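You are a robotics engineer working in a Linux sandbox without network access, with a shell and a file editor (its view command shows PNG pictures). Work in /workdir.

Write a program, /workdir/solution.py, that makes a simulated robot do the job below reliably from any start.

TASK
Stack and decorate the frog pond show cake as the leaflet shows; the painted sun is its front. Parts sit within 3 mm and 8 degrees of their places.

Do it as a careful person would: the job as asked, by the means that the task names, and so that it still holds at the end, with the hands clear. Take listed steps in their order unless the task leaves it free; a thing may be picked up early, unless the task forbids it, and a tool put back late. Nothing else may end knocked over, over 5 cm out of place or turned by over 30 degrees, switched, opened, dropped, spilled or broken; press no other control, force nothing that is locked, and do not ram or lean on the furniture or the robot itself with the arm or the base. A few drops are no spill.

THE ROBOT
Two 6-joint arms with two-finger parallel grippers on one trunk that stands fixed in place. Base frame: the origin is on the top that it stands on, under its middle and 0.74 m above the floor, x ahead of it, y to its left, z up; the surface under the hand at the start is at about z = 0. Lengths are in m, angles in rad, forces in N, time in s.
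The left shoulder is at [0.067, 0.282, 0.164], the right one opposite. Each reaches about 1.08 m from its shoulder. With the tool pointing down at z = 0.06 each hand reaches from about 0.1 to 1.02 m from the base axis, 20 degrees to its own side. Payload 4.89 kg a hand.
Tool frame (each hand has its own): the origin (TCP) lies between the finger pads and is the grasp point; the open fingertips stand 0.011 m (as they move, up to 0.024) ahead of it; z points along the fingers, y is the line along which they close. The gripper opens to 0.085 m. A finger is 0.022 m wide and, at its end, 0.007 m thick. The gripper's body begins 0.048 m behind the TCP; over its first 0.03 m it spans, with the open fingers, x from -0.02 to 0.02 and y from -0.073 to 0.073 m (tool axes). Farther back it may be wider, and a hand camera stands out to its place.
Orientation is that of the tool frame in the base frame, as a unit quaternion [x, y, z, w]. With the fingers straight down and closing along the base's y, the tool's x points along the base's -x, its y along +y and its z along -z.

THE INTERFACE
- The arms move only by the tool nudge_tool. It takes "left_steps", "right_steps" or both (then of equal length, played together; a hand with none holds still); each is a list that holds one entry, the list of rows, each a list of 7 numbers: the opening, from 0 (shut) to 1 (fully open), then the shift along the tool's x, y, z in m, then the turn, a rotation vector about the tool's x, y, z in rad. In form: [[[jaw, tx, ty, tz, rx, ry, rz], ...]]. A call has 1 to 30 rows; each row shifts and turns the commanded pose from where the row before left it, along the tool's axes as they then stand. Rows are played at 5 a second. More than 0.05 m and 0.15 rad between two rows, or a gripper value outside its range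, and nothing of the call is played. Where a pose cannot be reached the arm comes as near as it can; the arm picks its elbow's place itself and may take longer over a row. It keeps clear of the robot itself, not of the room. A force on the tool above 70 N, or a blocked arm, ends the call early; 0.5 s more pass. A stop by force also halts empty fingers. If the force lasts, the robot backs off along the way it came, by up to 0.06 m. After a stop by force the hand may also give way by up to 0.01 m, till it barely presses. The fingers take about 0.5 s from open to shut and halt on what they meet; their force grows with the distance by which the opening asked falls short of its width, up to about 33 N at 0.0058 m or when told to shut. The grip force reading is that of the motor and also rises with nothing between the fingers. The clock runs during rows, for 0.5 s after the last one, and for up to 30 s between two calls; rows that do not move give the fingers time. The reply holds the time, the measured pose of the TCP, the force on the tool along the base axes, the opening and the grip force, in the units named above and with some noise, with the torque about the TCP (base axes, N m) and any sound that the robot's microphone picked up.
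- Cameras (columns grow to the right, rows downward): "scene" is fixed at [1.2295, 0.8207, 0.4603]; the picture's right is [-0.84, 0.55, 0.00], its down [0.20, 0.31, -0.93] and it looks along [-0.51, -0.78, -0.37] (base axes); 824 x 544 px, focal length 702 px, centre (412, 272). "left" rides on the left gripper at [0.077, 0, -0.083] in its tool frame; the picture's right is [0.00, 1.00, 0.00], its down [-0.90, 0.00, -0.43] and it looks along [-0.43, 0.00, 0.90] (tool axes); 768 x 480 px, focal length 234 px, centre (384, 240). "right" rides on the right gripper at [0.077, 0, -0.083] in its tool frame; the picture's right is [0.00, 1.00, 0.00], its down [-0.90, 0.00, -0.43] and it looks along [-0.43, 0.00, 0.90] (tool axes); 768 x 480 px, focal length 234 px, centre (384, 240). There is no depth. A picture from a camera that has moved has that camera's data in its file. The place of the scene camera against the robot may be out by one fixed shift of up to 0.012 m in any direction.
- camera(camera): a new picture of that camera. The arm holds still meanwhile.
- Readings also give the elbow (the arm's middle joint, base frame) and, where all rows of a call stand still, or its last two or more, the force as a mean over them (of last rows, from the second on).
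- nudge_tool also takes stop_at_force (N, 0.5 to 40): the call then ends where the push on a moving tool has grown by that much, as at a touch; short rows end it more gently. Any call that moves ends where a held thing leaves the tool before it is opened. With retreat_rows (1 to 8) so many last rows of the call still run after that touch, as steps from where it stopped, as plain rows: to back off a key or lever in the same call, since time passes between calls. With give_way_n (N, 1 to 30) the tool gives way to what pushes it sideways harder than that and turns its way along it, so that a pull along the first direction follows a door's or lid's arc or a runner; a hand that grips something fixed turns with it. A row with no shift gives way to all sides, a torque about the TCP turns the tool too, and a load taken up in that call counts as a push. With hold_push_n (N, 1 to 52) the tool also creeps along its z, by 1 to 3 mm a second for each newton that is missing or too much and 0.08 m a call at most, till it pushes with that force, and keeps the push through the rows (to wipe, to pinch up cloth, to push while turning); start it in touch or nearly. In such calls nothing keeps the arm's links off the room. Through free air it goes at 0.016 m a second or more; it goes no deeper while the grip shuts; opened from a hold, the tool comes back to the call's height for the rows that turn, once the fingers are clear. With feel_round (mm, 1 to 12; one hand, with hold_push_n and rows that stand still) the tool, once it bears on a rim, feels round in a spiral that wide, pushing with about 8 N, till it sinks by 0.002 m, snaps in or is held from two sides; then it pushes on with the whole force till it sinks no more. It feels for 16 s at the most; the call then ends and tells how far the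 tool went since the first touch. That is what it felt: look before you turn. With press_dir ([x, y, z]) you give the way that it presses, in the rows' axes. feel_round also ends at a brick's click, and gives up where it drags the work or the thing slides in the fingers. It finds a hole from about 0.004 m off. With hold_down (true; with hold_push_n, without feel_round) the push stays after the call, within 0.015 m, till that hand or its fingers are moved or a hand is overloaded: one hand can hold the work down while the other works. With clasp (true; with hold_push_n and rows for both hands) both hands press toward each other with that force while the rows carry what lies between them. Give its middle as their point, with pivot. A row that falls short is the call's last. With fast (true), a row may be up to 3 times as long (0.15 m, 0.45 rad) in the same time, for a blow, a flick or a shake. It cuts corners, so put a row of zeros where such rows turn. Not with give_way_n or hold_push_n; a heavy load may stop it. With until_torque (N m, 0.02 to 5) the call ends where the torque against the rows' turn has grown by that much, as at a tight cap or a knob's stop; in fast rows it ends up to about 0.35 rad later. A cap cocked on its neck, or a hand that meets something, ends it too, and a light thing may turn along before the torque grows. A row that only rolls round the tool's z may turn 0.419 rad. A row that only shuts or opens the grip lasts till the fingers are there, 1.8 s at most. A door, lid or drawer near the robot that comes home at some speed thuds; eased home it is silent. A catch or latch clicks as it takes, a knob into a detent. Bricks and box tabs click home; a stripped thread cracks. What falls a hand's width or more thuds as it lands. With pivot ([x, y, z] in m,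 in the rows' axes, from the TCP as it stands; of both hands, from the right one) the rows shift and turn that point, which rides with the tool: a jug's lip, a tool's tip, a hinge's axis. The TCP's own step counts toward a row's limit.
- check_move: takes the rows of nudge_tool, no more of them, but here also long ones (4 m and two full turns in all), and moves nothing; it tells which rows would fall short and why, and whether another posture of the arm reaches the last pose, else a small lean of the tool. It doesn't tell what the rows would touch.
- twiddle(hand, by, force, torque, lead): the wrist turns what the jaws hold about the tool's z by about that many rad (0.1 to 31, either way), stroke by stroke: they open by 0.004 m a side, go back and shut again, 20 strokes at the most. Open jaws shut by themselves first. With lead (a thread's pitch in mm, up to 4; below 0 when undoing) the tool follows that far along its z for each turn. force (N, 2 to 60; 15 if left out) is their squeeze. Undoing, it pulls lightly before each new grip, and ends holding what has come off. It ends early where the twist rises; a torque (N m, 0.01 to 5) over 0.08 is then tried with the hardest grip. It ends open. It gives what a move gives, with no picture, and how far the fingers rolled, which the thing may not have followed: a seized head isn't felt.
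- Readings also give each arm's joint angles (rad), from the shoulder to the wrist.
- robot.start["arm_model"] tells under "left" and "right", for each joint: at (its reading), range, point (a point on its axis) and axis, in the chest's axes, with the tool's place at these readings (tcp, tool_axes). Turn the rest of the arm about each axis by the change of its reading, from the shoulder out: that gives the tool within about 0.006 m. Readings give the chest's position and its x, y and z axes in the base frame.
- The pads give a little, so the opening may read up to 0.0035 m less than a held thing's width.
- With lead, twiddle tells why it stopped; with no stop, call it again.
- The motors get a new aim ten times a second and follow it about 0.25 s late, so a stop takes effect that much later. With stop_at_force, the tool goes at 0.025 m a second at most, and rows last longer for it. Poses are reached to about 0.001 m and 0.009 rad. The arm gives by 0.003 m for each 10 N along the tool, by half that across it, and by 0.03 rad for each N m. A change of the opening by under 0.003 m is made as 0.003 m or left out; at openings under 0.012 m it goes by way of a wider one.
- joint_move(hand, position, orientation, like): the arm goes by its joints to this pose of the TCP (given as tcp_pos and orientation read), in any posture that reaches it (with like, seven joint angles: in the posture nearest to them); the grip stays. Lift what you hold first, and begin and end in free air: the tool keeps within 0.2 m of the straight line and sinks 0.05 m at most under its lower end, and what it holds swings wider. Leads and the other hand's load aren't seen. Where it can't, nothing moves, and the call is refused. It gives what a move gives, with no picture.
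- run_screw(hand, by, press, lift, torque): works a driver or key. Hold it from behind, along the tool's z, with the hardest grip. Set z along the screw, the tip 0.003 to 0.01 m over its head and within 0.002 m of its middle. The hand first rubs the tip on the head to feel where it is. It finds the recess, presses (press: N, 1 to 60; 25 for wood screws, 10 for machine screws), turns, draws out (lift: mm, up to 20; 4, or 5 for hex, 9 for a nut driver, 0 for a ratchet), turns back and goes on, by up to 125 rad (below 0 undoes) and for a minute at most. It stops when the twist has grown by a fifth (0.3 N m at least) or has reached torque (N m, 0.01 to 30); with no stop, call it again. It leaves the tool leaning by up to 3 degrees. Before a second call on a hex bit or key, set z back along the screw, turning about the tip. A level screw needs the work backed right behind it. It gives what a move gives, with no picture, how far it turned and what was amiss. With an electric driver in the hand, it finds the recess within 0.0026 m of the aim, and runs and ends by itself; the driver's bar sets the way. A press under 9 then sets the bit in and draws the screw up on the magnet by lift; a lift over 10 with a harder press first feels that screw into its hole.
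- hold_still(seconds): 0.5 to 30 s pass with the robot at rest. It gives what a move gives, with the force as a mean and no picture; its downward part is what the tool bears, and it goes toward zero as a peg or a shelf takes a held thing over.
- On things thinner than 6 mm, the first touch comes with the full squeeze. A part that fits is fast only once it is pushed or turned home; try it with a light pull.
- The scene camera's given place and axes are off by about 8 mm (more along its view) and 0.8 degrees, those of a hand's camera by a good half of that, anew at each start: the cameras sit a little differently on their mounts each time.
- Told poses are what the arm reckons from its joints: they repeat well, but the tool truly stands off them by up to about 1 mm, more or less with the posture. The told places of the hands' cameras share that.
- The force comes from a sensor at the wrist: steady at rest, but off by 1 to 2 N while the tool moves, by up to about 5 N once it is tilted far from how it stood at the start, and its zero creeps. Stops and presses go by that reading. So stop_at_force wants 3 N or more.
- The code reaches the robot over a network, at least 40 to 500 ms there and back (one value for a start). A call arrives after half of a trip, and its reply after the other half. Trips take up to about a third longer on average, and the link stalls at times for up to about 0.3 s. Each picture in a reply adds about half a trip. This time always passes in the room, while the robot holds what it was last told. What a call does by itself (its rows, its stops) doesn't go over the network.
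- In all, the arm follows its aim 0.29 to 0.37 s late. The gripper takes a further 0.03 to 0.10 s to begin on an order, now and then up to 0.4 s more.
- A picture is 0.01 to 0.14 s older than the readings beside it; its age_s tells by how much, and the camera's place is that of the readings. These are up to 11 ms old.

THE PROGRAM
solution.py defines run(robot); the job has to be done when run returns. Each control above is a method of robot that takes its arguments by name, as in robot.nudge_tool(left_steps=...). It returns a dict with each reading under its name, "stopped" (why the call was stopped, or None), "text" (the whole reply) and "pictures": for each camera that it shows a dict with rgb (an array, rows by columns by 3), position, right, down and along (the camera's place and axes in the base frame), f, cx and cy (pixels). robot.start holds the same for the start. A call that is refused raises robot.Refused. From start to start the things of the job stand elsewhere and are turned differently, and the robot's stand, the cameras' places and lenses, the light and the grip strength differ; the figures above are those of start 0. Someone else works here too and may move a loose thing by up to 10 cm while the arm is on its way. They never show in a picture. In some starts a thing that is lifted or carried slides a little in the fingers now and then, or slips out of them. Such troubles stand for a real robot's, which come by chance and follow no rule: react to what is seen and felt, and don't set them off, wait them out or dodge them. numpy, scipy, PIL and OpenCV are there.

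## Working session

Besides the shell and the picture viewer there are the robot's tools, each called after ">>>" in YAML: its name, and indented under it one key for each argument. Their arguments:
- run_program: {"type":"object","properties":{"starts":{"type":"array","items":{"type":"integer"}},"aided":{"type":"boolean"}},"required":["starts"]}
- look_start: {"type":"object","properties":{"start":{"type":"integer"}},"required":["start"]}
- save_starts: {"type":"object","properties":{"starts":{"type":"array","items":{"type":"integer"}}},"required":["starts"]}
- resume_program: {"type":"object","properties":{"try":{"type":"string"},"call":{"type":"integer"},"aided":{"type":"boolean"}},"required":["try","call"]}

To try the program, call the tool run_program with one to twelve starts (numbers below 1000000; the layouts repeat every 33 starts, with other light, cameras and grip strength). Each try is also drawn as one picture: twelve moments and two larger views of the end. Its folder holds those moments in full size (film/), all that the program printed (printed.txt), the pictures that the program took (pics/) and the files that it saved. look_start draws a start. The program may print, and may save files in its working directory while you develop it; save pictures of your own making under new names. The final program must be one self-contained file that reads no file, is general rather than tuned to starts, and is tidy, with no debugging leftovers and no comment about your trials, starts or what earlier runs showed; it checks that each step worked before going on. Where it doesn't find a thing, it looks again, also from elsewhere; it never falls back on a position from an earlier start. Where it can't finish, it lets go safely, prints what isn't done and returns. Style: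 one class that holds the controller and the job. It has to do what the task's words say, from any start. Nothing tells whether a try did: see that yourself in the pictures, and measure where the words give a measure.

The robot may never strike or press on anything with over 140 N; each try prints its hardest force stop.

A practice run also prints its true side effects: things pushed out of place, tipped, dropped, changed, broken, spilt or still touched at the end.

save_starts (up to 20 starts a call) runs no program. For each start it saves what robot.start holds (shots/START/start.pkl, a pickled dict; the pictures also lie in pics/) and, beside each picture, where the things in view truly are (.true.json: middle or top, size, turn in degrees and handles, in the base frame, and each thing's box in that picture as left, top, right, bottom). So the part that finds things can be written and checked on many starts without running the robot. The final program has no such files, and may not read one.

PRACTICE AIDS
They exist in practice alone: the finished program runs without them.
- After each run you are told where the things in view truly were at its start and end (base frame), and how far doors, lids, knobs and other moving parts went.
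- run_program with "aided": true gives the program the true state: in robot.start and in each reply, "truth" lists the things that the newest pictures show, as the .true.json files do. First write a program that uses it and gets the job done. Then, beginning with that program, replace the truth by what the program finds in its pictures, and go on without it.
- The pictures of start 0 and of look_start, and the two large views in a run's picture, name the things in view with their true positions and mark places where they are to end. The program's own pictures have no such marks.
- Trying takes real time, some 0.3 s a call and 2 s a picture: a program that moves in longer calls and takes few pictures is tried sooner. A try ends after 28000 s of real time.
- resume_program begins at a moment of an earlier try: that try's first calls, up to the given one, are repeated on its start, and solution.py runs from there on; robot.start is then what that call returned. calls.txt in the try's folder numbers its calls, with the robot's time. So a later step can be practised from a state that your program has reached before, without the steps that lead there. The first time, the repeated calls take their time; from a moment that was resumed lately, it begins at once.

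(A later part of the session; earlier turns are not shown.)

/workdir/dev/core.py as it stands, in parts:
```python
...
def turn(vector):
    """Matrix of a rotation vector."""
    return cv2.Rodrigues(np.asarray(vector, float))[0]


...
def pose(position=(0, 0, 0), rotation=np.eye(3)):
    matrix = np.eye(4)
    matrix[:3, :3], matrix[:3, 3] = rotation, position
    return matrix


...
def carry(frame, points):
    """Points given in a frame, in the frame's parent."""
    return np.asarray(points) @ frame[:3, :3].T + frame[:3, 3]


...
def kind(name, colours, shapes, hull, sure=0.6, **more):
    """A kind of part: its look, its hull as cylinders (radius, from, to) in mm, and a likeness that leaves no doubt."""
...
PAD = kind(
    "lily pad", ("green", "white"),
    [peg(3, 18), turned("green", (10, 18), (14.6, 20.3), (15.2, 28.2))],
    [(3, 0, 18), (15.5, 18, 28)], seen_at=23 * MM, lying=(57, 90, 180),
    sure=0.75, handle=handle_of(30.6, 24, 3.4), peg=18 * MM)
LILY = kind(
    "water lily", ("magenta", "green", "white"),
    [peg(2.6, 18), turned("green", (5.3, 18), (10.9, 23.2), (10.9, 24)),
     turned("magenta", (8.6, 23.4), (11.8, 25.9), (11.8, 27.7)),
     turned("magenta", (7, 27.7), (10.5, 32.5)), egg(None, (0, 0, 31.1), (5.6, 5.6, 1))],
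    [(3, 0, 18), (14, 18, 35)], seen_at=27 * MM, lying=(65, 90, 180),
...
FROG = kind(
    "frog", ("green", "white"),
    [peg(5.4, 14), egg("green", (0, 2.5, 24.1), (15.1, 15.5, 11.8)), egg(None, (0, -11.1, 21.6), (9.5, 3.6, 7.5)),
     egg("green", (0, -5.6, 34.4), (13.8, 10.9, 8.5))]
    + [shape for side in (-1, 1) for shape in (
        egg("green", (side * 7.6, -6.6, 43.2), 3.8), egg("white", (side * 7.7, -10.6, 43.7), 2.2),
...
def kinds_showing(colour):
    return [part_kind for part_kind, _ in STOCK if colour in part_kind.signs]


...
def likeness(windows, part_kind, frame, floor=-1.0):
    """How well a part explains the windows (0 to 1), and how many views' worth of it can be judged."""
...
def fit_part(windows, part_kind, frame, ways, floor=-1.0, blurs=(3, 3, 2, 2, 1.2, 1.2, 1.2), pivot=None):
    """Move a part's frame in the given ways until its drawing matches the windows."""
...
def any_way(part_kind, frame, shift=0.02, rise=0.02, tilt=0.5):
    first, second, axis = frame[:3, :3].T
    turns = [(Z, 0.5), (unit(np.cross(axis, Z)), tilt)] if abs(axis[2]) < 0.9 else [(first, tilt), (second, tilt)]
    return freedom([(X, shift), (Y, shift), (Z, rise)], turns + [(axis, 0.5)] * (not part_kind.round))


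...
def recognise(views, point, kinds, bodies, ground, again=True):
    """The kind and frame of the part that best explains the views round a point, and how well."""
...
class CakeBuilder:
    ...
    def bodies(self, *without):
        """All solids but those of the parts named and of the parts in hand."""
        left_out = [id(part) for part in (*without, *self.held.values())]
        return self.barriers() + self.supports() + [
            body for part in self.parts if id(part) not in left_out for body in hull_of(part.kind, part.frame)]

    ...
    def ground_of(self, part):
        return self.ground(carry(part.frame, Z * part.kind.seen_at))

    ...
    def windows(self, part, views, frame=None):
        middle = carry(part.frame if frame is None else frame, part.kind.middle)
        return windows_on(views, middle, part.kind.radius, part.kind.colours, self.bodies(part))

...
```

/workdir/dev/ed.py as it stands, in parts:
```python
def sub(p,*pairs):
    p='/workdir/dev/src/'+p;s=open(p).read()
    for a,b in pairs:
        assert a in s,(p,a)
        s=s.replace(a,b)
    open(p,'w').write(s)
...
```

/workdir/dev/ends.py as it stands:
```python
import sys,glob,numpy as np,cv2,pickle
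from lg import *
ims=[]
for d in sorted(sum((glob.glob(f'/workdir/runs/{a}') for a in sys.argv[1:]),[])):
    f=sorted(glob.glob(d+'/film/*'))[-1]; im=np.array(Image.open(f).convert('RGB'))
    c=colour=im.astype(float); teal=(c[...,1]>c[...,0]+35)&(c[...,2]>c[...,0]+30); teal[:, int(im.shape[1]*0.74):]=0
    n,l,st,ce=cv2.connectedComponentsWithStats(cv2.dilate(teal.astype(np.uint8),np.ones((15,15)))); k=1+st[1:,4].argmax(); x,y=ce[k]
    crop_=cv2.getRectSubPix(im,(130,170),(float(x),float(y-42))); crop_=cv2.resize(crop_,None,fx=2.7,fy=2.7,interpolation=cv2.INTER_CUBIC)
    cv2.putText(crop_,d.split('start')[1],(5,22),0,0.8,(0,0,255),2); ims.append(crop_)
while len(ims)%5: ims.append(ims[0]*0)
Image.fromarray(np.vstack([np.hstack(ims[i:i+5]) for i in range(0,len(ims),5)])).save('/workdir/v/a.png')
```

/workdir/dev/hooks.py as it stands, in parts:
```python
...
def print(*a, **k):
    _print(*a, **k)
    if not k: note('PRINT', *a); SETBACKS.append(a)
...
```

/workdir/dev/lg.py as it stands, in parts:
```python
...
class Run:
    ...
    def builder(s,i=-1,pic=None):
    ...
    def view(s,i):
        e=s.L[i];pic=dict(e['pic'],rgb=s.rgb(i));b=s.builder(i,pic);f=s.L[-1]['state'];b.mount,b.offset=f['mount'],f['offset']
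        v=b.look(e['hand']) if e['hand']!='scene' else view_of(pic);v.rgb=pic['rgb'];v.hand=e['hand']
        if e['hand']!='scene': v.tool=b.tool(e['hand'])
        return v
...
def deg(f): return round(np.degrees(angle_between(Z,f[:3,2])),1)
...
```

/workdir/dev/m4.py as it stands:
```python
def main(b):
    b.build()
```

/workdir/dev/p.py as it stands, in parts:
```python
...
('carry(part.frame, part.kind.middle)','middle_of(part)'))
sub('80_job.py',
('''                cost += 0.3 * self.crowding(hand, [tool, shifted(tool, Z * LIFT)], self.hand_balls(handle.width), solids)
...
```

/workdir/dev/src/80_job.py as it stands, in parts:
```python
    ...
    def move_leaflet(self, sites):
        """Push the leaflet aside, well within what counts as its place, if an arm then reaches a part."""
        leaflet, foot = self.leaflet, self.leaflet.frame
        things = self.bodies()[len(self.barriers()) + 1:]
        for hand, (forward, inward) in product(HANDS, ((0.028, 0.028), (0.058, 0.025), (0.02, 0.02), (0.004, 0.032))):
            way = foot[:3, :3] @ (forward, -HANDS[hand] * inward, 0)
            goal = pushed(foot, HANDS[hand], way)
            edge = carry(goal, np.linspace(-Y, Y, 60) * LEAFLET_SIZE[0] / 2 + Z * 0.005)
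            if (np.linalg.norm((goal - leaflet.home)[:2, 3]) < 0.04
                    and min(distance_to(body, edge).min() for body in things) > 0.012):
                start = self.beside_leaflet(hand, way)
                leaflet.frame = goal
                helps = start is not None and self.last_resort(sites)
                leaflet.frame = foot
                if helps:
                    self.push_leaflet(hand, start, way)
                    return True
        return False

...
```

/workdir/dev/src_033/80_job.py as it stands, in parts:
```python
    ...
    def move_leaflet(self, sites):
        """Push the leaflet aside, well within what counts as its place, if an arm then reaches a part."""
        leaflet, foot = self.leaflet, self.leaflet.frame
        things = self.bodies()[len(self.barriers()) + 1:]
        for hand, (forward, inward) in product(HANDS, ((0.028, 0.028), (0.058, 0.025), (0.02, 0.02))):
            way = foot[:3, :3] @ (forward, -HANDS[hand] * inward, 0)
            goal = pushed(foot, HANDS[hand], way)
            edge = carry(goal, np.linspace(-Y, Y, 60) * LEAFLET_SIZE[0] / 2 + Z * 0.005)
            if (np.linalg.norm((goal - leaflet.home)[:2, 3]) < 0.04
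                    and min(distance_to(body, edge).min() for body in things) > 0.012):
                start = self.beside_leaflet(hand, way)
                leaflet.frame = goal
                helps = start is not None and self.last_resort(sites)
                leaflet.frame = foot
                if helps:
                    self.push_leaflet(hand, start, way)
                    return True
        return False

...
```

```bash
cd /workdir/dev; python - <<'E'
from ed import *
sub('80_job.py',("((0.028, 0.028), (0.058, 0.025), (0.02, 0.02), (0.004, 0.032))","((0.028, 0.028), (0.058, 0.025), (0.02, 0.02))"))
E
cat src/*.py > core.py; sed -n '/    def search(/,/    def in_the_open/p' core.py
cat > fr4.py <<'E'
from lg import *
for d in sorted(sum((glob.glob('/workdir/runs/'+a) for a in sys.argv[1:]),[])):
    r=Run(os.path.basename(d)); i0=next(i for i,e in enumerate(r.L) if 'pick' in e.get('by',()))
    b=r.builder(i0); views=[r.view(i) for i in range(i0) if r.L[i]['hand']!='scene']
    for p in b.parts:
        if p.kind is FROG or (p.kind in (PAD,LILY) and p.frame[2,2]<-0.8):
            g=recognise(views,carry(p.frame,Z*p.kind.seen_at),kinds_showing('green'),b.bodies(p),b.ground)
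            W=b.windows(p,views); R=turn(X*np.pi); fl=b.ground_of(p); best=0
            for s in np.arange(8)*np.pi/4:
                f=pose((*carry(p.frame,Z*p.kind.seen_at)[:2],fl+0.047),turn(Z*s)@R); f=fit_part(W,FROG,f,any_way(FROG,f,rise=0.002,tilt=0.1),fl,(3,3,2,1.2)); best=max(best,likeness(W,FROG,f,fl)[0]) if W[0].colours==FROG.colours else 0
            print(os.path.basename(d),p.kind.name,deg(p.frame),'->',g.kind.name,deg(g.frame),round(g.score,2),'upside-down frog',round(best,2),'' if g.kind is p.kind and abs(deg(g.frame)-deg(p.frame))<20 else 'DIFFERS',flush=True)
E
(OMP_NUM_THREADS=1 python fr4.py '030_*' > f1.txt 2>&1 &  OMP_NUM_THREADS=1 python fr4.py '031_*' > f2.txt 2>&1; wait); cat f1.txt f2.txt
```

```text
    def search(self, spots, views):
        """Find the missing parts in some views, looking closer at doubtful ones and on at further spots."""
        spots, checked = list(spots), []
        while True:
            self.discover(views)
            doubtful = [part for part in self.loose() if part.score < part.kind.sure and len(checked) < 8
                        and all(np.linalg.norm(middle_of(part) - point) > 0.03 for point in checked)]
            if doubtful:
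                checked.append(middle_of(doubtful[0]))
                for yaws in ((0.9, 0.4, 0), (-0.9, -0.4, 1.6)):
                    views = views + self.look_at(self.hands_for(checked[-1])[0], checked[-1], yaws=yaws, distance=0.19)
                self.forget(doubtful[0])
            elif self.missing() and spots:
                hand, point, yaws = min(spots, key=lambda spot: spot[0] != self.side_of(self.missing()[0]))
                spots = [spot for spot in spots if spot[1] is not point]
                views = views + self.look_at(hand, point, yaws=yaws, distance=0.27)
            else:
                break
        self.unseen = len(self.missing())

    def hands_for(self, point):
        """Both hands, the one on a point's side first."""
        return sorted(HANDS, key=lambda hand: -HANDS[hand] * point[1])

    def side_of(self, part_kind):
        """The hand on whose side a missing part is likelier: where it was last seen, or where its fellows are."""
        if self.last_seen is not None:
            return self.hands_for(self.last_seen)[0]
        return self.hands_for(sum((part.frame[:3, 3] for part in self.parts if part.kind is part_kind), np.zeros(3)))[0]

    def search_again(self):
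        """Look round the place where a part was last seen, then over the whole table."""
        point = self.cake.frame[:3, 3] if self.last_seen is None else self.last_seen
        hand = self.hands_for(point)[0]
        views = [view for yaws in ((0.6, 0, 1.2), (-0.9, -1.4, -0.4))
                 for view in self.look_at(hand, point, yaws=yaws, distance=0.27)]
        self.check_supports(hand, views[-1:])
        spots = [(hand, *spot) for hand in HANDS for spot in self.lookouts(hand)]
        self.search(sorted(spots, key=lambda spot: np.linalg.norm(spot[1] - point)),
                    [view for view in views if not self.cake_strayed(view)])

    def discover(self, views):
        """Add the missing parts that these views show, the clearest first."""
        unsure = []
        for colour in dict.fromkeys(colour for part_kind in self.missing() for colour in part_kind.signs):
            tried = []
            for point in blobs(views, colour, self.bodies()) if self.wanted(colour) else ():
                if self.wanted(colour) and self.in_the_open(point) and all(
                        np.linalg.norm(point - other) > 0.01 for other in tried):
                    tried.append(point)
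                    part = self.identify(views, point, colour)
                    if part and part.score > part.kind.sure:
                        self.adopt(part)
                    elif part and part.score > part.kind.likeness:
                        unsure.append(part)
        for part in sorted(unsure, key=lambda part: -part.score / part.kind.sure):
            self.adopt(part)

    def identify(self, views, point, colour):
        """The part that shows a colour at a point; if none of its kind is missing, it may oust a less likely one."""
        part = recognise(views, point, kinds_showing(colour), self.bodies(), self.ground)
        if part and all(part.kind is not part_kind for part_kind in self.missing()):
            rivals = [other for other in self.loose()
                      if other.kind is part.kind and max(other.score, part.kind.sure) < part.score - 0.03]
            if not rivals:
                return recognise(views, point, self.wanted(colour), self.bodies(), self.ground)
            self.forget(min(rivals, key=lambda other: other.score))
        return part

    def wanted(self, colour):
        """The missing kinds that can be spotted by a colour."""
        return [part_kind for part_kind in kinds_showing(colour) if any(part_kind is other for other in self.missing())]

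    def in_the_open(self, point):
030_start107 frog 1.2 -> frog 1.0 0.86 upside-down frog 0.59 
030_start108 frog 1.2 -> frog 0.5 0.93 upside-down frog 0.53 
030_start108 water lily 178.5 -> water lily 179.6 0.65 upside-down frog 0 
030_start109 frog 0.3 -> frog 0.8 0.94 upside-down frog 0.59 
030_start110 frog 95.1 -> frog 95.2 0.86 upside-down frog 0.5 
030_start110 water lily 179.5 -> water lily 179.8 0.68 upside-down frog 0 
030_start113 frog 97.4 -> frog 96.1 0.77 upside-down frog 0.51 
030_start114 frog 96.7 -> frog 96.2 0.78 upside-down frog 0.46 
030_start116 frog 1.4 -> frog 1.3 0.9 upside-down frog 0.6 
030_start139 frog 0.8 -> frog 1.1 0.85 upside-down frog 0.53 
030_start144 frog 4.6 -> frog 5.3 0.86 upside-down frog 0.6 
030_start168 frog 4.5 -> frog 3.7 0.88 upside-down frog 0.54 
031_start117 frog 2.2 -> frog 0.9 0.82 upside-down frog 0.54 
031_start117 water lily 178.4 -> water lily 178.8 0.65 upside-down frog 0 
031_start118 frog 1.0 -> frog 0.4 0.89 upside-down frog 0.54 
031_start119 frog 1.4 -> frog 0.8 0.9 upside-down frog 0.53 
031_start120 frog 1.6 -> frog 0.3 0.86 upside-down frog 0.54 
031_start121 frog 0.9 -> frog 1.0 0.92 upside-down frog 0.54 
031_start122 frog 0.3 -> frog 0.2 0.89 upside-down frog 0.58 
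031_start123 frog 2.3 -> frog 0.8 0.82 upside-down frog 0.54 
031_start124 frog 0.7 -> frog 0.8 0.82 upside-down frog 0.51 
031_start125 frog 0.5 -> frog 0.4 0.84 upside-down frog 0.48 
031_start126 frog 2.8 -> frog 0.7 0.88 upside-down frog 0.73 
031_start127 frog 1.7 -> frog 0.6 0.74 upside-down frog 0.55 
031_start127 water lily 178.5 -> water lily 178.4 0.61 upside-down frog 0 
031_start128 frog 0.5 -> frog 0.9 0.79 upside-down frog 0.57 
```

```bash
cd /workdir/dev; cat mk.sh; ls; sh mk.sh m4.py; wc -l ../solution.py; python -m py_compile ../solution.py && echo ok; diff -r src src_033
```

```text
cd /workdir/dev; cat src/*.py > core.py; cat core.py hooks.py $1 > ../solution.py; python -c "import py_compile;py_compile.compile('../solution.py',doraise=True)"
a1.py
a10.py
a2.py
a3.py
a4.py
a5.py
a6.py
a7.py
a8.py
a9.py
ab.py
ab2.py
ab2.txt
ab3.py
ab3_022_start95.txt
ab3_026_start93.txt
ab3_031_start126.txt
ab3_031_start128.txt
b1.py
b2.py
b3.py
b4.py
b5.py
b6.py
b7.py
b8.py
b9.py
ba.py
c1.py
c10.py
c2.py
c3.py
c4.py
c5.py
c6.py
c7.py
c8.py
c9.py
calL0.npy
core.py
core_old.py
d1.py
d10.py
d2.py
d3.py
d4.py
d5.py
d6.py
d7.py
d8.py
d9.py
dry.py
dryall.sh
e.py
e1.py
e10.py
e11.py
e12.py
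e2.py
e3.py
e4.py
e5.py
e6.py
e7.py
e8.py
e9.py
ed.py
ends.py
f1.py
f1.txt
f2.py
f2.txt
f3.py
f4.py
f5.py
f6.py
f7.py
f8.py
f9.py
final_032.py
fixed.pkl
fr.py
fr2.py
fr3.py
fr4.py
g1.pkl
g1.py
g2.py
g3.py
g4.pkl
g4.py
g5.pkl
g5.py
g6.pkl
g6.py
g7.py
hooks.py
kin.py
lg.py
m1.py
m2.py
m3.py
m30.py
m31.py
m4.py
m5.py
m6.py
m7.py
meas.py
mk.sh
mkcore.sh
mkres.py
mkview.py
mkw.py
mkworlds.py
mres.py
o1.txt
o2.txt
o_a.txt
o_b.txt
opt.py
opt2.py
p.py
sh.sh
sh2.sh
sim.py
sl.py
src
src_011
src_026
src_029
src_033
stuck19_lily.pkl
stuck1_lily.pkl
stuck20_small.pkl
stuck24_lily.pkl
stuck27_lily.pkl
stuck27_pilla.pkl
stuck27_small.pkl
stuck29_lily.pkl
stuck7_lily.pkl
sum.sh
t0.py
t1.py
t10.py
t11.py
t12.py
t2.py
t3.py
t4.py
t5.py
t6.py
t7.py
t8.py
t9.py
tints.pkl
vu.py
w1.pkl
w10.pkl
w11.pkl
w12.pkl
w13.pkl
w16.pkl
w17.pkl
w18.pkl
w19.pkl
w2.pkl
w20.pkl
w21.pkl
w22.pkl
w23.pkl
w24.pkl
w25.pkl
w26.pkl
w27.pkl
w28.pkl
w29.pkl
w3.pkl
w30.pkl
w31.pkl
w32.pkl
w4.pkl
w5.pkl
w6.pkl
w7.pkl
w8.pkl
w9.pkl
wl.py
xlib.py
2379 ../solution.py
ok
diff -r src/20_robot.py src_033/20_robot.py
61c61
<         chain(high - collar, high, 0.06, 4), rim + np.append(high - 0.006 * up, 0),
---
>         chain(high - collar, high, 0.06, 4), rim + np.append(high, 0),
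diff -r src/30_models.py src_033/30_models.py
144c144
<     [(6, 0, 12), (19, 12, 34), (15, 34, 48)], seen_at=28 * MM, lying=(95, 180),
---
>     [(6, 0, 12), (19, 12, 34), (15, 34, 48)], seen_at=28 * MM, lying=(95,),
diff -r src/50_parts.py src_033/50_parts.py
156c156
<         for guess in guesses[:6 if part_kind.round else 28]:
---
>         for guess in guesses[:6 if part_kind.round else 16]:
diff -r src/80_job.py src_033/80_job.py
115c115
<         elif part.frame[2, 2] > -0.9 or part_kind.bore == WIDE_BORE:
---
>         elif part.frame[2, 2] > -0.9:
```

View /workdir/v/e33.png

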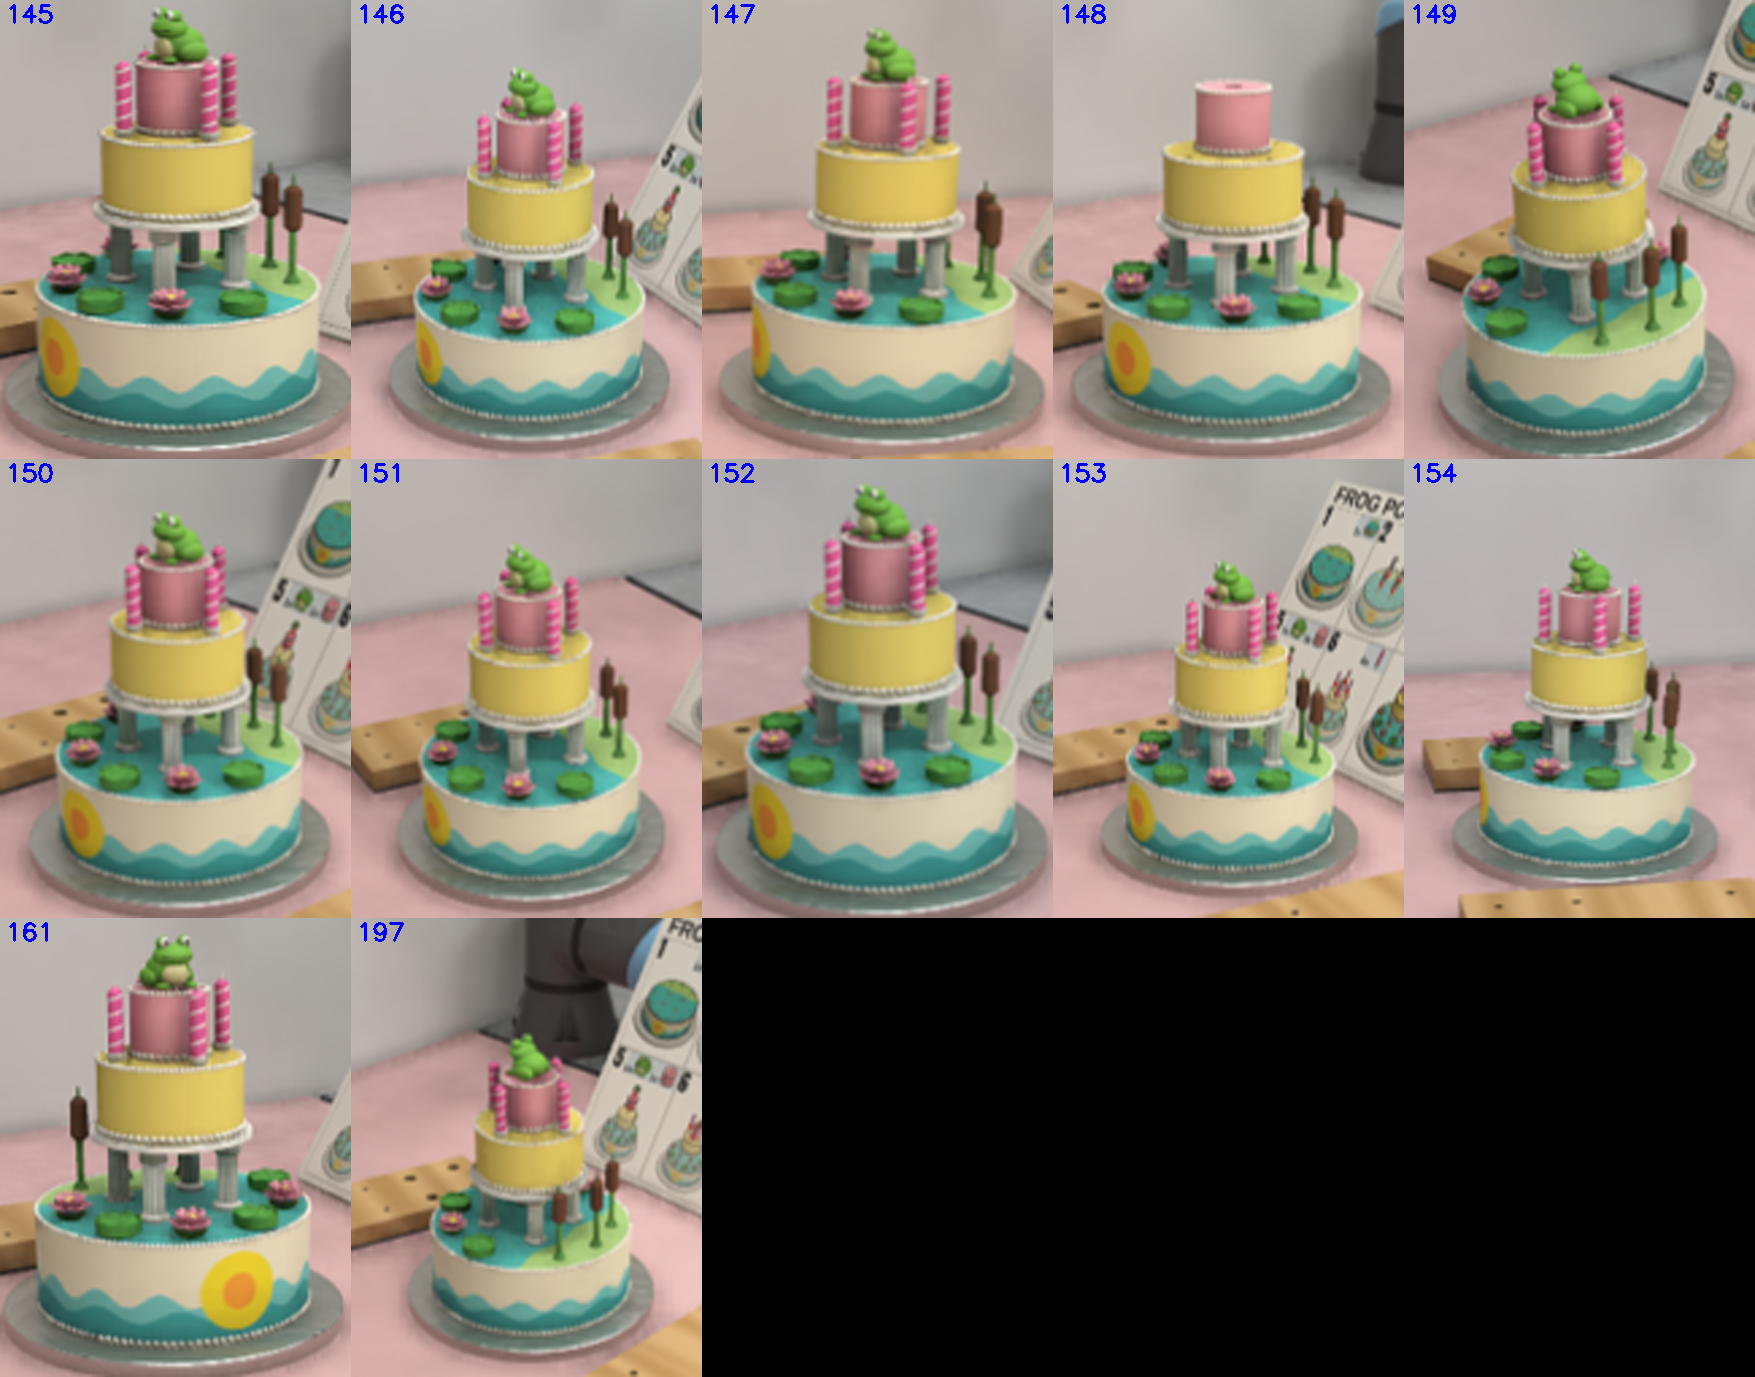

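>>> run_program:
  starts: [148,161]

```text
start 148: the program ran to its end; ended at 1407 s after 670 calls; force stops 0; side effects: none; picture: runs/034_start148/film.png
truly, at the start (base frame, m): show cake base middle [0.735, 0.055, 0.041], turned 90.0 degrees; middle cake tier middle [0.678, -0.304, 0.047], turned 68.0 degrees; small cake tier middle [0.89, -0.32, 0.023], turned 44.0 degrees; cake candle middle [0.905, -0.178, 0.043], turned 91.0 degrees; cake candle middle [0.904, -0.124, 0.043], turned 91.0 degrees; cake candle middle [0.851, -0.179, 0.043], turned 91.0 degrees; cake candle middle [0.85, -0.125, 0.043], turned 91.0 degrees; cake pillar middle [0.837, -0.263, 0.01], turned -166.0 degrees; cake pillar middle [0.733, -0.422, 0.034], turned 128.0 degrees; cake pillar middle [0.616, -0.159, 0.034], turned 25.0 degrees; cake pillar middle [0.585, -0.066, 0.034], turned -104.0 degrees; sugar lily pad middle [0.904, -0.003, 0.014], turned -108.0 degrees; sugar lily pad middle [0.607, 0.429, 0.009], turned -38.0 degrees; sugar lily pad middle [0.928, 0.12, 0.014], turned 81.0 degrees; sugar water lily middle [0.579, 0.053, 0.018], turned 54.0 degrees; sugar water lily middle [0.886, 0.212, 0.018], turned 171.0 degrees
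truly, at the end (base frame, m): show cake base middle [0.735, 0.055, 0.041], turned 90.0 degrees; middle cake tier middle [0.735, 0.054, 0.171], turned 0.0 degrees; small cake tier middle [0.735, 0.055, 0.209], turned 45.0 degrees; cake candle middle [0.735, 0.094, 0.204], turned 136.0 degrees; cake candle middle [0.695, 0.054, 0.204], turned 91.0 degrees; cake candle middle [0.774, 0.054, 0.204], turned 65.0 degrees; cake pillar middle [0.707, 0.027, 0.098], turned 110.0 degrees; cake pillar middle [0.764, 0.027, 0.098], turned 159.0 degrees; cake pillar middle [0.707, 0.083, 0.098], turned 25.0 degrees; cake pillar middle [0.763, 0.082, 0.098], turned -104.0 degrees; sugar lily pad middle [0.78, -0.007, 0.078], turned -64.0 degrees; sugar lily pad middle [0.735, 0.132, 0.078], turned -55.0 degrees; sugar lily pad middle [0.808, 0.079, 0.078], turned 100.0 degrees; sugar water lily middle [0.735, -0.022, 0.082], turned 49.0 degrees; sugar water lily middle [0.809, 0.031, 0.082], turned -129.0 degrees; sugar water lily middle [0.78, 0.117, 0.082], turned -151.0 degrees

start 161: the program ran to its end; ended at 1249 s after 555 calls; force stops 0; side effects: none; picture: runs/034_start161/film.png
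truly, at the start (base frame, m): show cake base middle [0.815, 0.029, 0.041], turned 179.0 degrees; middle cake tier middle [0.682, -0.307, 0.047], turned 160.0 degrees; small cake tier middle [0.976, -0.239, 0.023], turned 140.0 degrees; cake candle middle [0.876, -0.187, 0.043], turned 90.0 degrees; cake candle middle [0.876, -0.133, 0.043], turned 90.0 degrees; cake candle middle [0.822, -0.187, 0.043], turned 90.0 degrees; cake candle middle [0.822, -0.133, 0.043], turned 90.0 degrees; cake pillar middle [0.802, -0.288, 0.034], turned 139.0 degrees; cake pillar middle [0.626, -0.059, 0.034], turned 163.0 degrees; cake pillar middle [0.868, -0.406, 0.034], turned 173.0 degrees; cake pillar middle [0.905, -0.292, 0.034], turned 151.0 degrees; sugar lily pad middle [0.849, 0.199, 0.014], turned 12.0 degrees; sugar lily pad middle [0.949, 0.197, 0.014], turned 179.0 degrees; sugar lily pad middle [0.976, 0.092, 0.014], turned -111.0 degrees; sugar water lily middle [0.98, 0.307, 0.018], turned -113.0 degrees; sugar water lily middle [0.673, 0.194, 0.018], turned 114.0 degrees
truly, at the end (base frame, m): show cake base middle [0.815, 0.028, 0.041], turned 179.0 degrees; middle cake tier middle [0.815, 0.027, 0.171], turned 179.0 degrees; small cake tier middle [0.814, 0.027, 0.209], turned 138.0 degrees; cake candle middle [0.775, 0.027, 0.204], turned 104.0 degrees; cake candle middle [0.816, 0.067, 0.204], turned 44.0 degrees; cake candle middle [0.855, 0.026, 0.204], turned 116.0 degrees; cake pillar middle [0.788, 0.056, 0.098], turned 138.0 degrees; cake pillar middle [0.844, 0.055, 0.098], turned -123.0 degrees; cake pillar middle [0.787, 0.001, 0.098], turned 171.0 degrees; cake pillar middle [0.843, -0.001, 0.098], turned 150.0 degrees; sugar lily pad middle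 [0.739, 0.03, 0.078], turned 54.0 degrees; sugar lily pad middle [0.793, 0.102, 0.078], turned 146.0 degrees; sugar lily pad middle [0.878, 0.072, 0.078], turned -74.0 degrees; sugar water lily middle [0.754, 0.075, 0.082], turned -113.0 degrees; sugar water lily middle [0.841, 0.1, 0.082], turned 23.0 degrees; sugar water lily middle [0.893, 0.027, 0.082], turned -178.0 degrees
setback: the lily pad is not where it was
setback: the left hand was stopped: stopped in row 4 (left hand): the held thing left the tool; the commanded pose is now the measured one
```

```bash
cd /workdir/dev; ls ../runs/034_start148 ../runs/034_start161; cat ../runs/034_start148/printed.txt; echo ----; cat ../runs/034_start161/printed.txt; echo ----; grep -n -i "frog" ../runs/034_start148/notes.txt | head -40; python ends.py '034_*'
```

```text
../runs/034_start148:
calls.txt
film
film.png
log.pkl
notes.txt
pics
printed.txt
solution.py

../runs/034_start161:
calls.txt
film
film.png
log.pkl
notes.txt
pics
printed.txt
solution.py
----
setback: the lily pad is not where it was
setback: the left hand was stopped: stopped in row 4 (left hand): the held thing left the tool; the commanded pose is now the measured one
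----
140:CHOOSE left frog [900.7 456.9   0.5] 5.6 cost 0.52 cake cpu 117
141:  refit True frog pic87 [900.4 454.6   0. ] 0.0 0.89
142:  refit True frog pic88 [900.2 454.4   0. ] 0.0 0.9
143:PICK 551-560 pic88 left frog [900.2 454.4   0. ] 0.0 sc 0.9 lean 0 spin -90 gap 35.1 Fz -1.0
```

View /workdir/v/a.png

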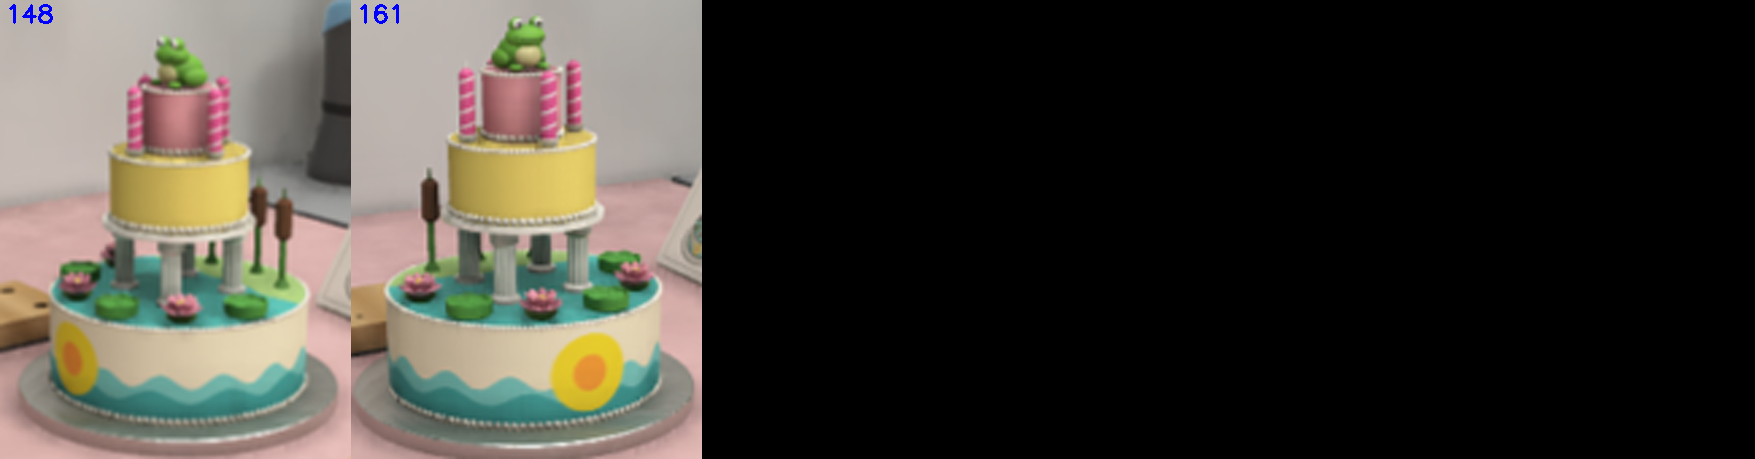

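```bash
cd /workdir/dev; cat src/*.py > ../solution.py; cp ../solution.py final_035.py; python -m py_compile ../solution.py && echo compiled; wc -l ../solution.py; awk 'length>120' ../solution.py | wc -l; grep -n -E "open\(|pickle|notes|truth|imwrite|\.save" ../solution.py | head; diff final_032.py ../solution.py; echo; ls -l --time-style=full-iso ../runs/034_start148/{solution.py,film.png,notes.txt} ../runs/034_start161/{solution.py,film.png,notes.txt} ../runs/033_start145/film.png ../runs/033_start197/film.png; uptime; ps aux --sort=-%cpu | head -5
```

```text
compiled
2314 ../solution.py
0
1550:                if self.wanted(colour) and self.in_the_open(point) and all(
1576:    def in_the_open(self, point):
1583:        if any(part.kind is part_kind for part_kind in self.missing()) and self.in_the_open(
241c241
<         chain(high - collar, high, 0.06, 4), rim + np.append(high, 0),
---
>         chain(high - collar, high, 0.06, 4), rim + np.append(high - 0.006 * up, 0),
482c482
<     [(6, 0, 12), (19, 12, 34), (15, 34, 48)], seen_at=28 * MM, lying=(95,),
---
>     [(6, 0, 12), (19, 12, 34), (15, 34, 48)], seen_at=28 * MM, lying=(95, 180),
1041c1041
<         for guess in guesses[:6 if part_kind.round else 16]:
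---
>         for guess in guesses[:6 if part_kind.round else 28]:
1841c1841
<         elif part.frame[2, 2] > -0.9:
---
>         elif part.frame[2, 2] > -0.9 or part_kind.bore == WIDE_BORE:

-rw-r--r-- 1 agent agent 1383971 1970-01-01 00:00:00.000000000 +0000 ../runs/033_start145/film.png
-rw-r--r-- 1 agent agent 1471575 1970-01-01 00:00:00.000000000 +0000 ../runs/033_start197/film.png
-rw-r--r-- 1 agent agent 1434737 1970-01-01 00:00:00.000000000 +0000 ../runs/034_start148/film.png
-rw-r--r-- 1 agent agent   12031 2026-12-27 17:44:05.128141713 +0000 ../runs/034_start148/notes.txt
-rw-r--r-- 1 agent agent  124281 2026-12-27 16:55:08.286337768 +0000 ../runs/034_start148/solution.py
-rw-r--r-- 1 agent agent 1374792 1970-01-01 00:00:00.000000000 +0000 ../runs/034_start161/film.png
-rw-r--r-- 1 agent agent   11840 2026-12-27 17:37:25.704127115 +0000 ../runs/034_start161/notes.txt
-rw-r--r-- 1 agent agent  124281 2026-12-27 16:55:02.829253174 +0000 ../runs/034_start161/solution.py
 17:54:15 up 22:40,  0 users,  load average: 0.00, 0.00, 0.06
USER       PID %CPU %MEM    VSZ   RSS TTY      STAT START   TIME COMMAND
root      1384  0.6  0.0      0     0 ?        I    Dec26   8:42 [kdamond.0]
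root         1  0.5  0.3  67296 14824 ?        S<Ll Dec26   7:58 /process_api --firecracker-init --addr 0.0.0.0:2024 --max-ws-buffer-size 32768 --block-local-connections --log-vsock-port 5002 --control-vsock-port 5001 --listen-vsock-port 2024 --tcp-readiness-only --auth-required
root     15581  0.0  0.0      0     0 ?        I    16:59   0:00 [kworker/1:0-events]
```

```bash
cd /workdir/dev; cat dryall.sh; echo ----; cat dry.py | head -120; echo ----; cat ab3.py | head -70; echo ----; for s in 129 130 132 133 134 136 137 138 140 141 142 143 145 146 147 148 149 150 151 152 153 154 161 197; do echo -n "$s: "; ls -d ../runs/*_start$s | xargs -n1 basename | tr '\n' ' '; echo; done; md5sum final_032.py ../runs/032_start129/solution.py ../runs/033_start197/solution.py
```

```text
export OMP_NUM_THREADS=1 OPENBLAS_NUM_THREADS=1
echo ${@:-1 7 24 25 26 28 31 32 17 8 29 2 3 4 5 6 9 10 11 12 13 16 19 20 21 22 23 27 30} | tr ' ' '\n' | xargs -P2 -n1 python dry.py 2>&1 | sort -n | cut -c1-260 | tail -32
----
from wl import *
SAVE=1
def dry(w,edit=None):
    b=world(w);out=[];T=time.process_time()
    if edit: edit(b)
    for h in HANDS: b.reading[h+'_tcp_pos']=b.parking(h)[:3,3];b.reading[h+'_orientation']=[0,1,0,0]
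    for ns,(sites,b.marks) in enumerate(b.steps()):
        k=sites[0].kind
        for n in range(4+len(sites)):
            S=b.vacant(sites)
            if not S: break
            t=time.process_time()
            b.fine=False;pl=b.choose(S)
            if pl is None:
                pl=b.last_resort(S)
                if pl is None:
                    def push(hand,start,way): b.leaflet.frame=pushed(b.leaflet.frame,HANDS[hand],way);out.append('PUSH%s%s'%(hand[0],way[:2].round(3)))
                    b.push_leaflet=push
                    if b.move_leaflet(S): pl=b.last_resort(S)
                if pl: out.append('GRAB' if pl.widths[1]==OPEN else 'FINE' if b.fine else 'ok')
            if pl is None:
                if SAVE: pickle.dump(dict(step=ns,parts=[{**vars(p),'kind':p.kind.name} for p in b.parts]),open(f'/workdir/dev/stuck{w}_{k.name[:5].strip()}.pkl','wb'))
                L=[p for p in b.loose() if p.kind is k]
                out.append('**NO %s %s t%.0f'%(k.name,[(p.frame[:2,3].round(2).tolist(),int(deg(p.frame))) for p in L[:3]],time.process_time()-t))
                for p,s in zip(L,S): p.frame=s.base.frame@s.seat
                b.vacant(sites);break
            t=time.process_time()-t;p=pl.part
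            c,site,seat=min(((b.place_cost(pl.hand,s,seat,pl.in_hand,packed(b.bodies(p)),1.2*MM),s,seat) for s,seat in seats_of(pl.sites)),key=lambda x:x[0])
            where='' if site.base is b.cake else 'BOARD' if site.depth else 'TABLE'
            if pl.cost>5 or where or t>10 or b.fine: out.append('%s %s%s d%d l%d c%.0f%s%s'%(pl.hand[0],k.name[-6:],where,deg(p.frame),180-deg(pl.in_hand),pl.cost,' sh' if c[1]>0.006 else '',' t%.0f'%t if t>10 else ''))
            p.frame=seat
            if where=='TABLE':
                t=min((0,*k.lying),key=lambda t:abs(t-deg(seat)));a=seat[:3,2];c=carry(seat,Z*k.seen_at)
                f=pose(c,turn(Z*np.arctan2(a[1],a[0]))@turn(Y*np.radians(t)))@pose(-Z*k.seen_at);p.frame=shifted(f,-Z*lowest(k,f))
        else: out.append('**LOOP '+k.name)
    print(w,'x%.2f'%b.cake.frame[0,3],' | '.join(out).replace('[','').replace(']',''),'cpu',round(time.process_time()-T),flush=True)
if __name__=='__main__':
    for w in sys.argv[1:]: dry(int(w))
----
from lg import *
import re
def show(b,p):
    j=joints_for(p.hand,p.tool,True); balls=arm_at(p.hand,j)[1]; D=distance_to(b.barriers()[2],balls[:,:3])-balls[:,3]
    return f"{p.hand} cost {p.cost:.1f} {'cake' if p.sites[0].base is b.cake else 'BOARD' if p.sites[0].depth else 'TABLE'} clr {D.min()*1e3:.1f} ball {D.argmin()} j {j[:3].round(2)}"
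r=Run(sys.argv[1])
i=next(i for i,e in enumerate(r.L) if 'push_leaflet' in e.get('by',()))-1
b=r.builder(i); b.mishaps={h:[] for h in HANDS}
name=re.search(r'LEAFLET.*\nCHOOSE \w+ ([a-z ]+) \[',open(r.dir+'/notes.txt').read())[1]
sites=next(s for s,_ in b.steps() if s[0].kind.name==name)
sites=[s for s in sites if not any(p.placed and p.kind is s.kind and sits_in(p,s) for p in b.parts)]
t=time.time(); p=b.last_resort(sites); print(sys.argv[1],name,len(sites),'no push:',p and show(b,p),round(time.time()-t))
foot=b.leaflet.frame
for f,n in ((0.028, 0.028), (0.058, 0.025), (0.02, 0.02), (0.004, 0.032),(0.012,0.034),(-0.005,0.03)):
    way=foot[:3,:3]@(f,-n,0); b.leaflet.frame=foot; st=b.beside_leaflet('left',way); b.leaflet.frame=goal=pushed(foot,1,way); t=time.time()
    things=b.bodies()[len(b.barriers())+1:]; edge=carry(goal,np.linspace(-Y,Y,60)*LEAFLET_SIZE[0]/2+Z*0.005)
    p=b.last_resort(sites); print('  ',sys.argv[1],(f,n),'moved',(np.linalg.norm((goal-foot)[:2,3])*1e3).round(),'room',(min(distance_to(x,edge).min() for x in things)*1e3).round(),'start',st is not None,p and show(b,p),round(time.time()-t))
----
129: 032_start129 
130: 032_start130 
132: 032_start132 
133: 032_start133 
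134: 032_start134 
136: 032_start136 
137: 032_start137 
138: 032_start138 
140: 032_start140 
141: 032_start141 
142: 032_start142 
143: 032_start143 
145: 033_start145 
146: 033_start146 
147: 033_start147 
148: 033_start148 034_start148 
149: 033_start149 
150: 033_start150 
151: 033_start151 
152: 033_start152 
153: 033_start153 
154: 033_start154 
161: 033_start161 034_start161 
197: 033_start197 
3eba6e39f137715e7138de2eacab625f  final_032.py
3eba6e39f137715e7138de2eacab625f  ../runs/032_start129/solution.py
3eba6e39f137715e7138de2eacab625f  ../runs/033_start197/solution.py
```

```bash
cd /workdir; for d in runs/032_start* runs/033_start*; do if [ -s $d/printed.txt ]; then echo "== $d"; cut -c1-190 $d/printed.txt; fi; done
```

```text
== runs/032_start129
setback: the left hand was stopped: stopped in row 4 (left hand): the held thing left the tool; the commanded pose is now the measured one
== runs/032_start136
setback: the lily pad is not where it was
== runs/032_start138
setback: the lily pad is not where it was
setback: the lily pad is not where it was
== runs/032_start140
setback: what the hand closed on is not as wide as a lily pad
== runs/032_start142
setback: the lily pad is not where it was
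== runs/033_start145
setback: the right hand was stopped: stopped in row 4 (right hand): the held thing left the tool; the commanded pose is now the measured one
== runs/033_start146
setback: the right hand was stopped: stopped in row 5 (right hand): the force on the tool changed by as much as was asked; the commanded pose now lies on the row's line, as far along as the 
setback: the right hand was stopped: stopped in row 5 (right hand): the force on the tool changed by as much as was asked; the commanded pose now lies on the row's line, as far along as the 
setback: the right hand was stopped: stopped in row 5 (right hand): the force on the tool changed by as much as was asked; the commanded pose now lies on the row's line, as far along as the 
== runs/033_start148
setback: the small tier is not where it was
setback: the left hand was stopped: stopped in row 5 (left hand): the held thing left the tool; the commanded pose is now the measured one
setback: the frog is not where it was
setback: the frog is not where it was
setback: the frog is not where it was
setback: the frog is not where it was
setback: the frog is not where it was
giving up: the frog can not be placed
not done: 4 x candle
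not done: 1 x frog
== runs/033_start151
setback: there is no grip on the lily pad
== runs/033_start154
setback: the water lily is not where it was
== runs/033_start161
setback: the left hand was stopped: stopped in row 3 (left hand): the arm was blocked (upper arm on something outside); the commanded pose is now the measured one
setback: the left hand was stopped: stopped in row 4 (left hand): the held thing left the tool; the commanded pose is now the measured one
== runs/033_start197
setback: the middle tier is not where it was
```

```bash
cd /workdir/dev; cat wl.py | head -30; head -12 lg.py; mkdir -p /tmp/old /tmp/new; for v in old new; do cp wl.py dry.py lg.py /tmp/$v/; done; cp final_032.py /tmp/old/core.py; cp final_035.py /tmp/new/core.py; ls w*.pkl | wc -l
```

```text
from lg import *
def world(w):
    st=pickle.load(open(f'/workdir/dev/w{w}.pkl','rb'));b=CakeBuilder(Fake(st,None))
    for k in('cake','table','leaflet','boards'): setattr(b,k,st[k])
    if isinstance(b.leaflet,np.ndarray): b.leaflet=Record(frame=b.leaflet,doubt=0.002)
    for x,p in zip(b.boards,BOARDS): x.height=p.height
    b.parts=[Record(**{**p,'kind':KINDS[p['kind']]}) for p in st['parts']]
    for p in b.parts:
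        d=deg(p.frame)
        if p.kind is CANDLE: p.frame[2,3]=0.012
        if d>25:
            t=min(p.kind.lying,key=lambda t:abs(t-d));a=p.frame[:3,2];c=carry(p.frame,Z*p.kind.seen_at)
            f=pose(c,turn(Z*np.arctan2(a[1],a[0]))@turn(Y*np.radians(t)))@pose(-Z*p.kind.seen_at);p.frame=shifted(f,Z*(b.ground(c)-lowest(p.kind,f)))
    b.leaflet.home=b.leaflet.frame
    return b
def why(b,hand,tools,balls,bodies):
    for n,tool in enumerate(tools):
        j=joints_for(hand,tool)
        if j is None: return f'ik{n}'
        for nm,B,l in(('hand',balls_at(tool,balls),0.7*MM),('arm',arm_at(hand,j)[1],0.005)):
            for i,body in enumerate(bodies):
                d=distance_to(body,B[:,:3])-B[:,3]
                if d.min()<l: return f'{nm}{n} body{i}@{body.frame[:3,3].round(2)} ball{d.argmin()} {d.min()*1e3:.1f}'
    return 'ok'
import collections,re
def short(w): return re.sub(r' ball\d+ .*','',w)
def pick_why(b,hand,part,handle=None):
    handle=handle or part.kind.handle;bodies=b.bodies(part);P=packed(bodies);ok=collections.defaultdict(list);bad=collections.Counter()
    for effort,*grip in handle.grips:
        st=grip_on(handle,*grip)
from core import *
import core,pickle,glob,json,os,sys,time
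from PIL import Image
from vu import sheet
np.set_printoptions(precision=4,suppress=True,linewidth=200)
KINDS={k.name:k for k,_ in STOCK}
class Fake:
    def __init__(s,st,pic): s.start=st['reading'];s.pic=pic
    def camera(s,camera): return {'pictures':{camera:s.pic}}
class Run:
    def __init__(s,name):
        s.dir=sorted(glob.glob(f'/workdir/runs/{name}'))[-1];s.L=pickle.load(open(s.dir+'/log.pkl','rb'))
30
```

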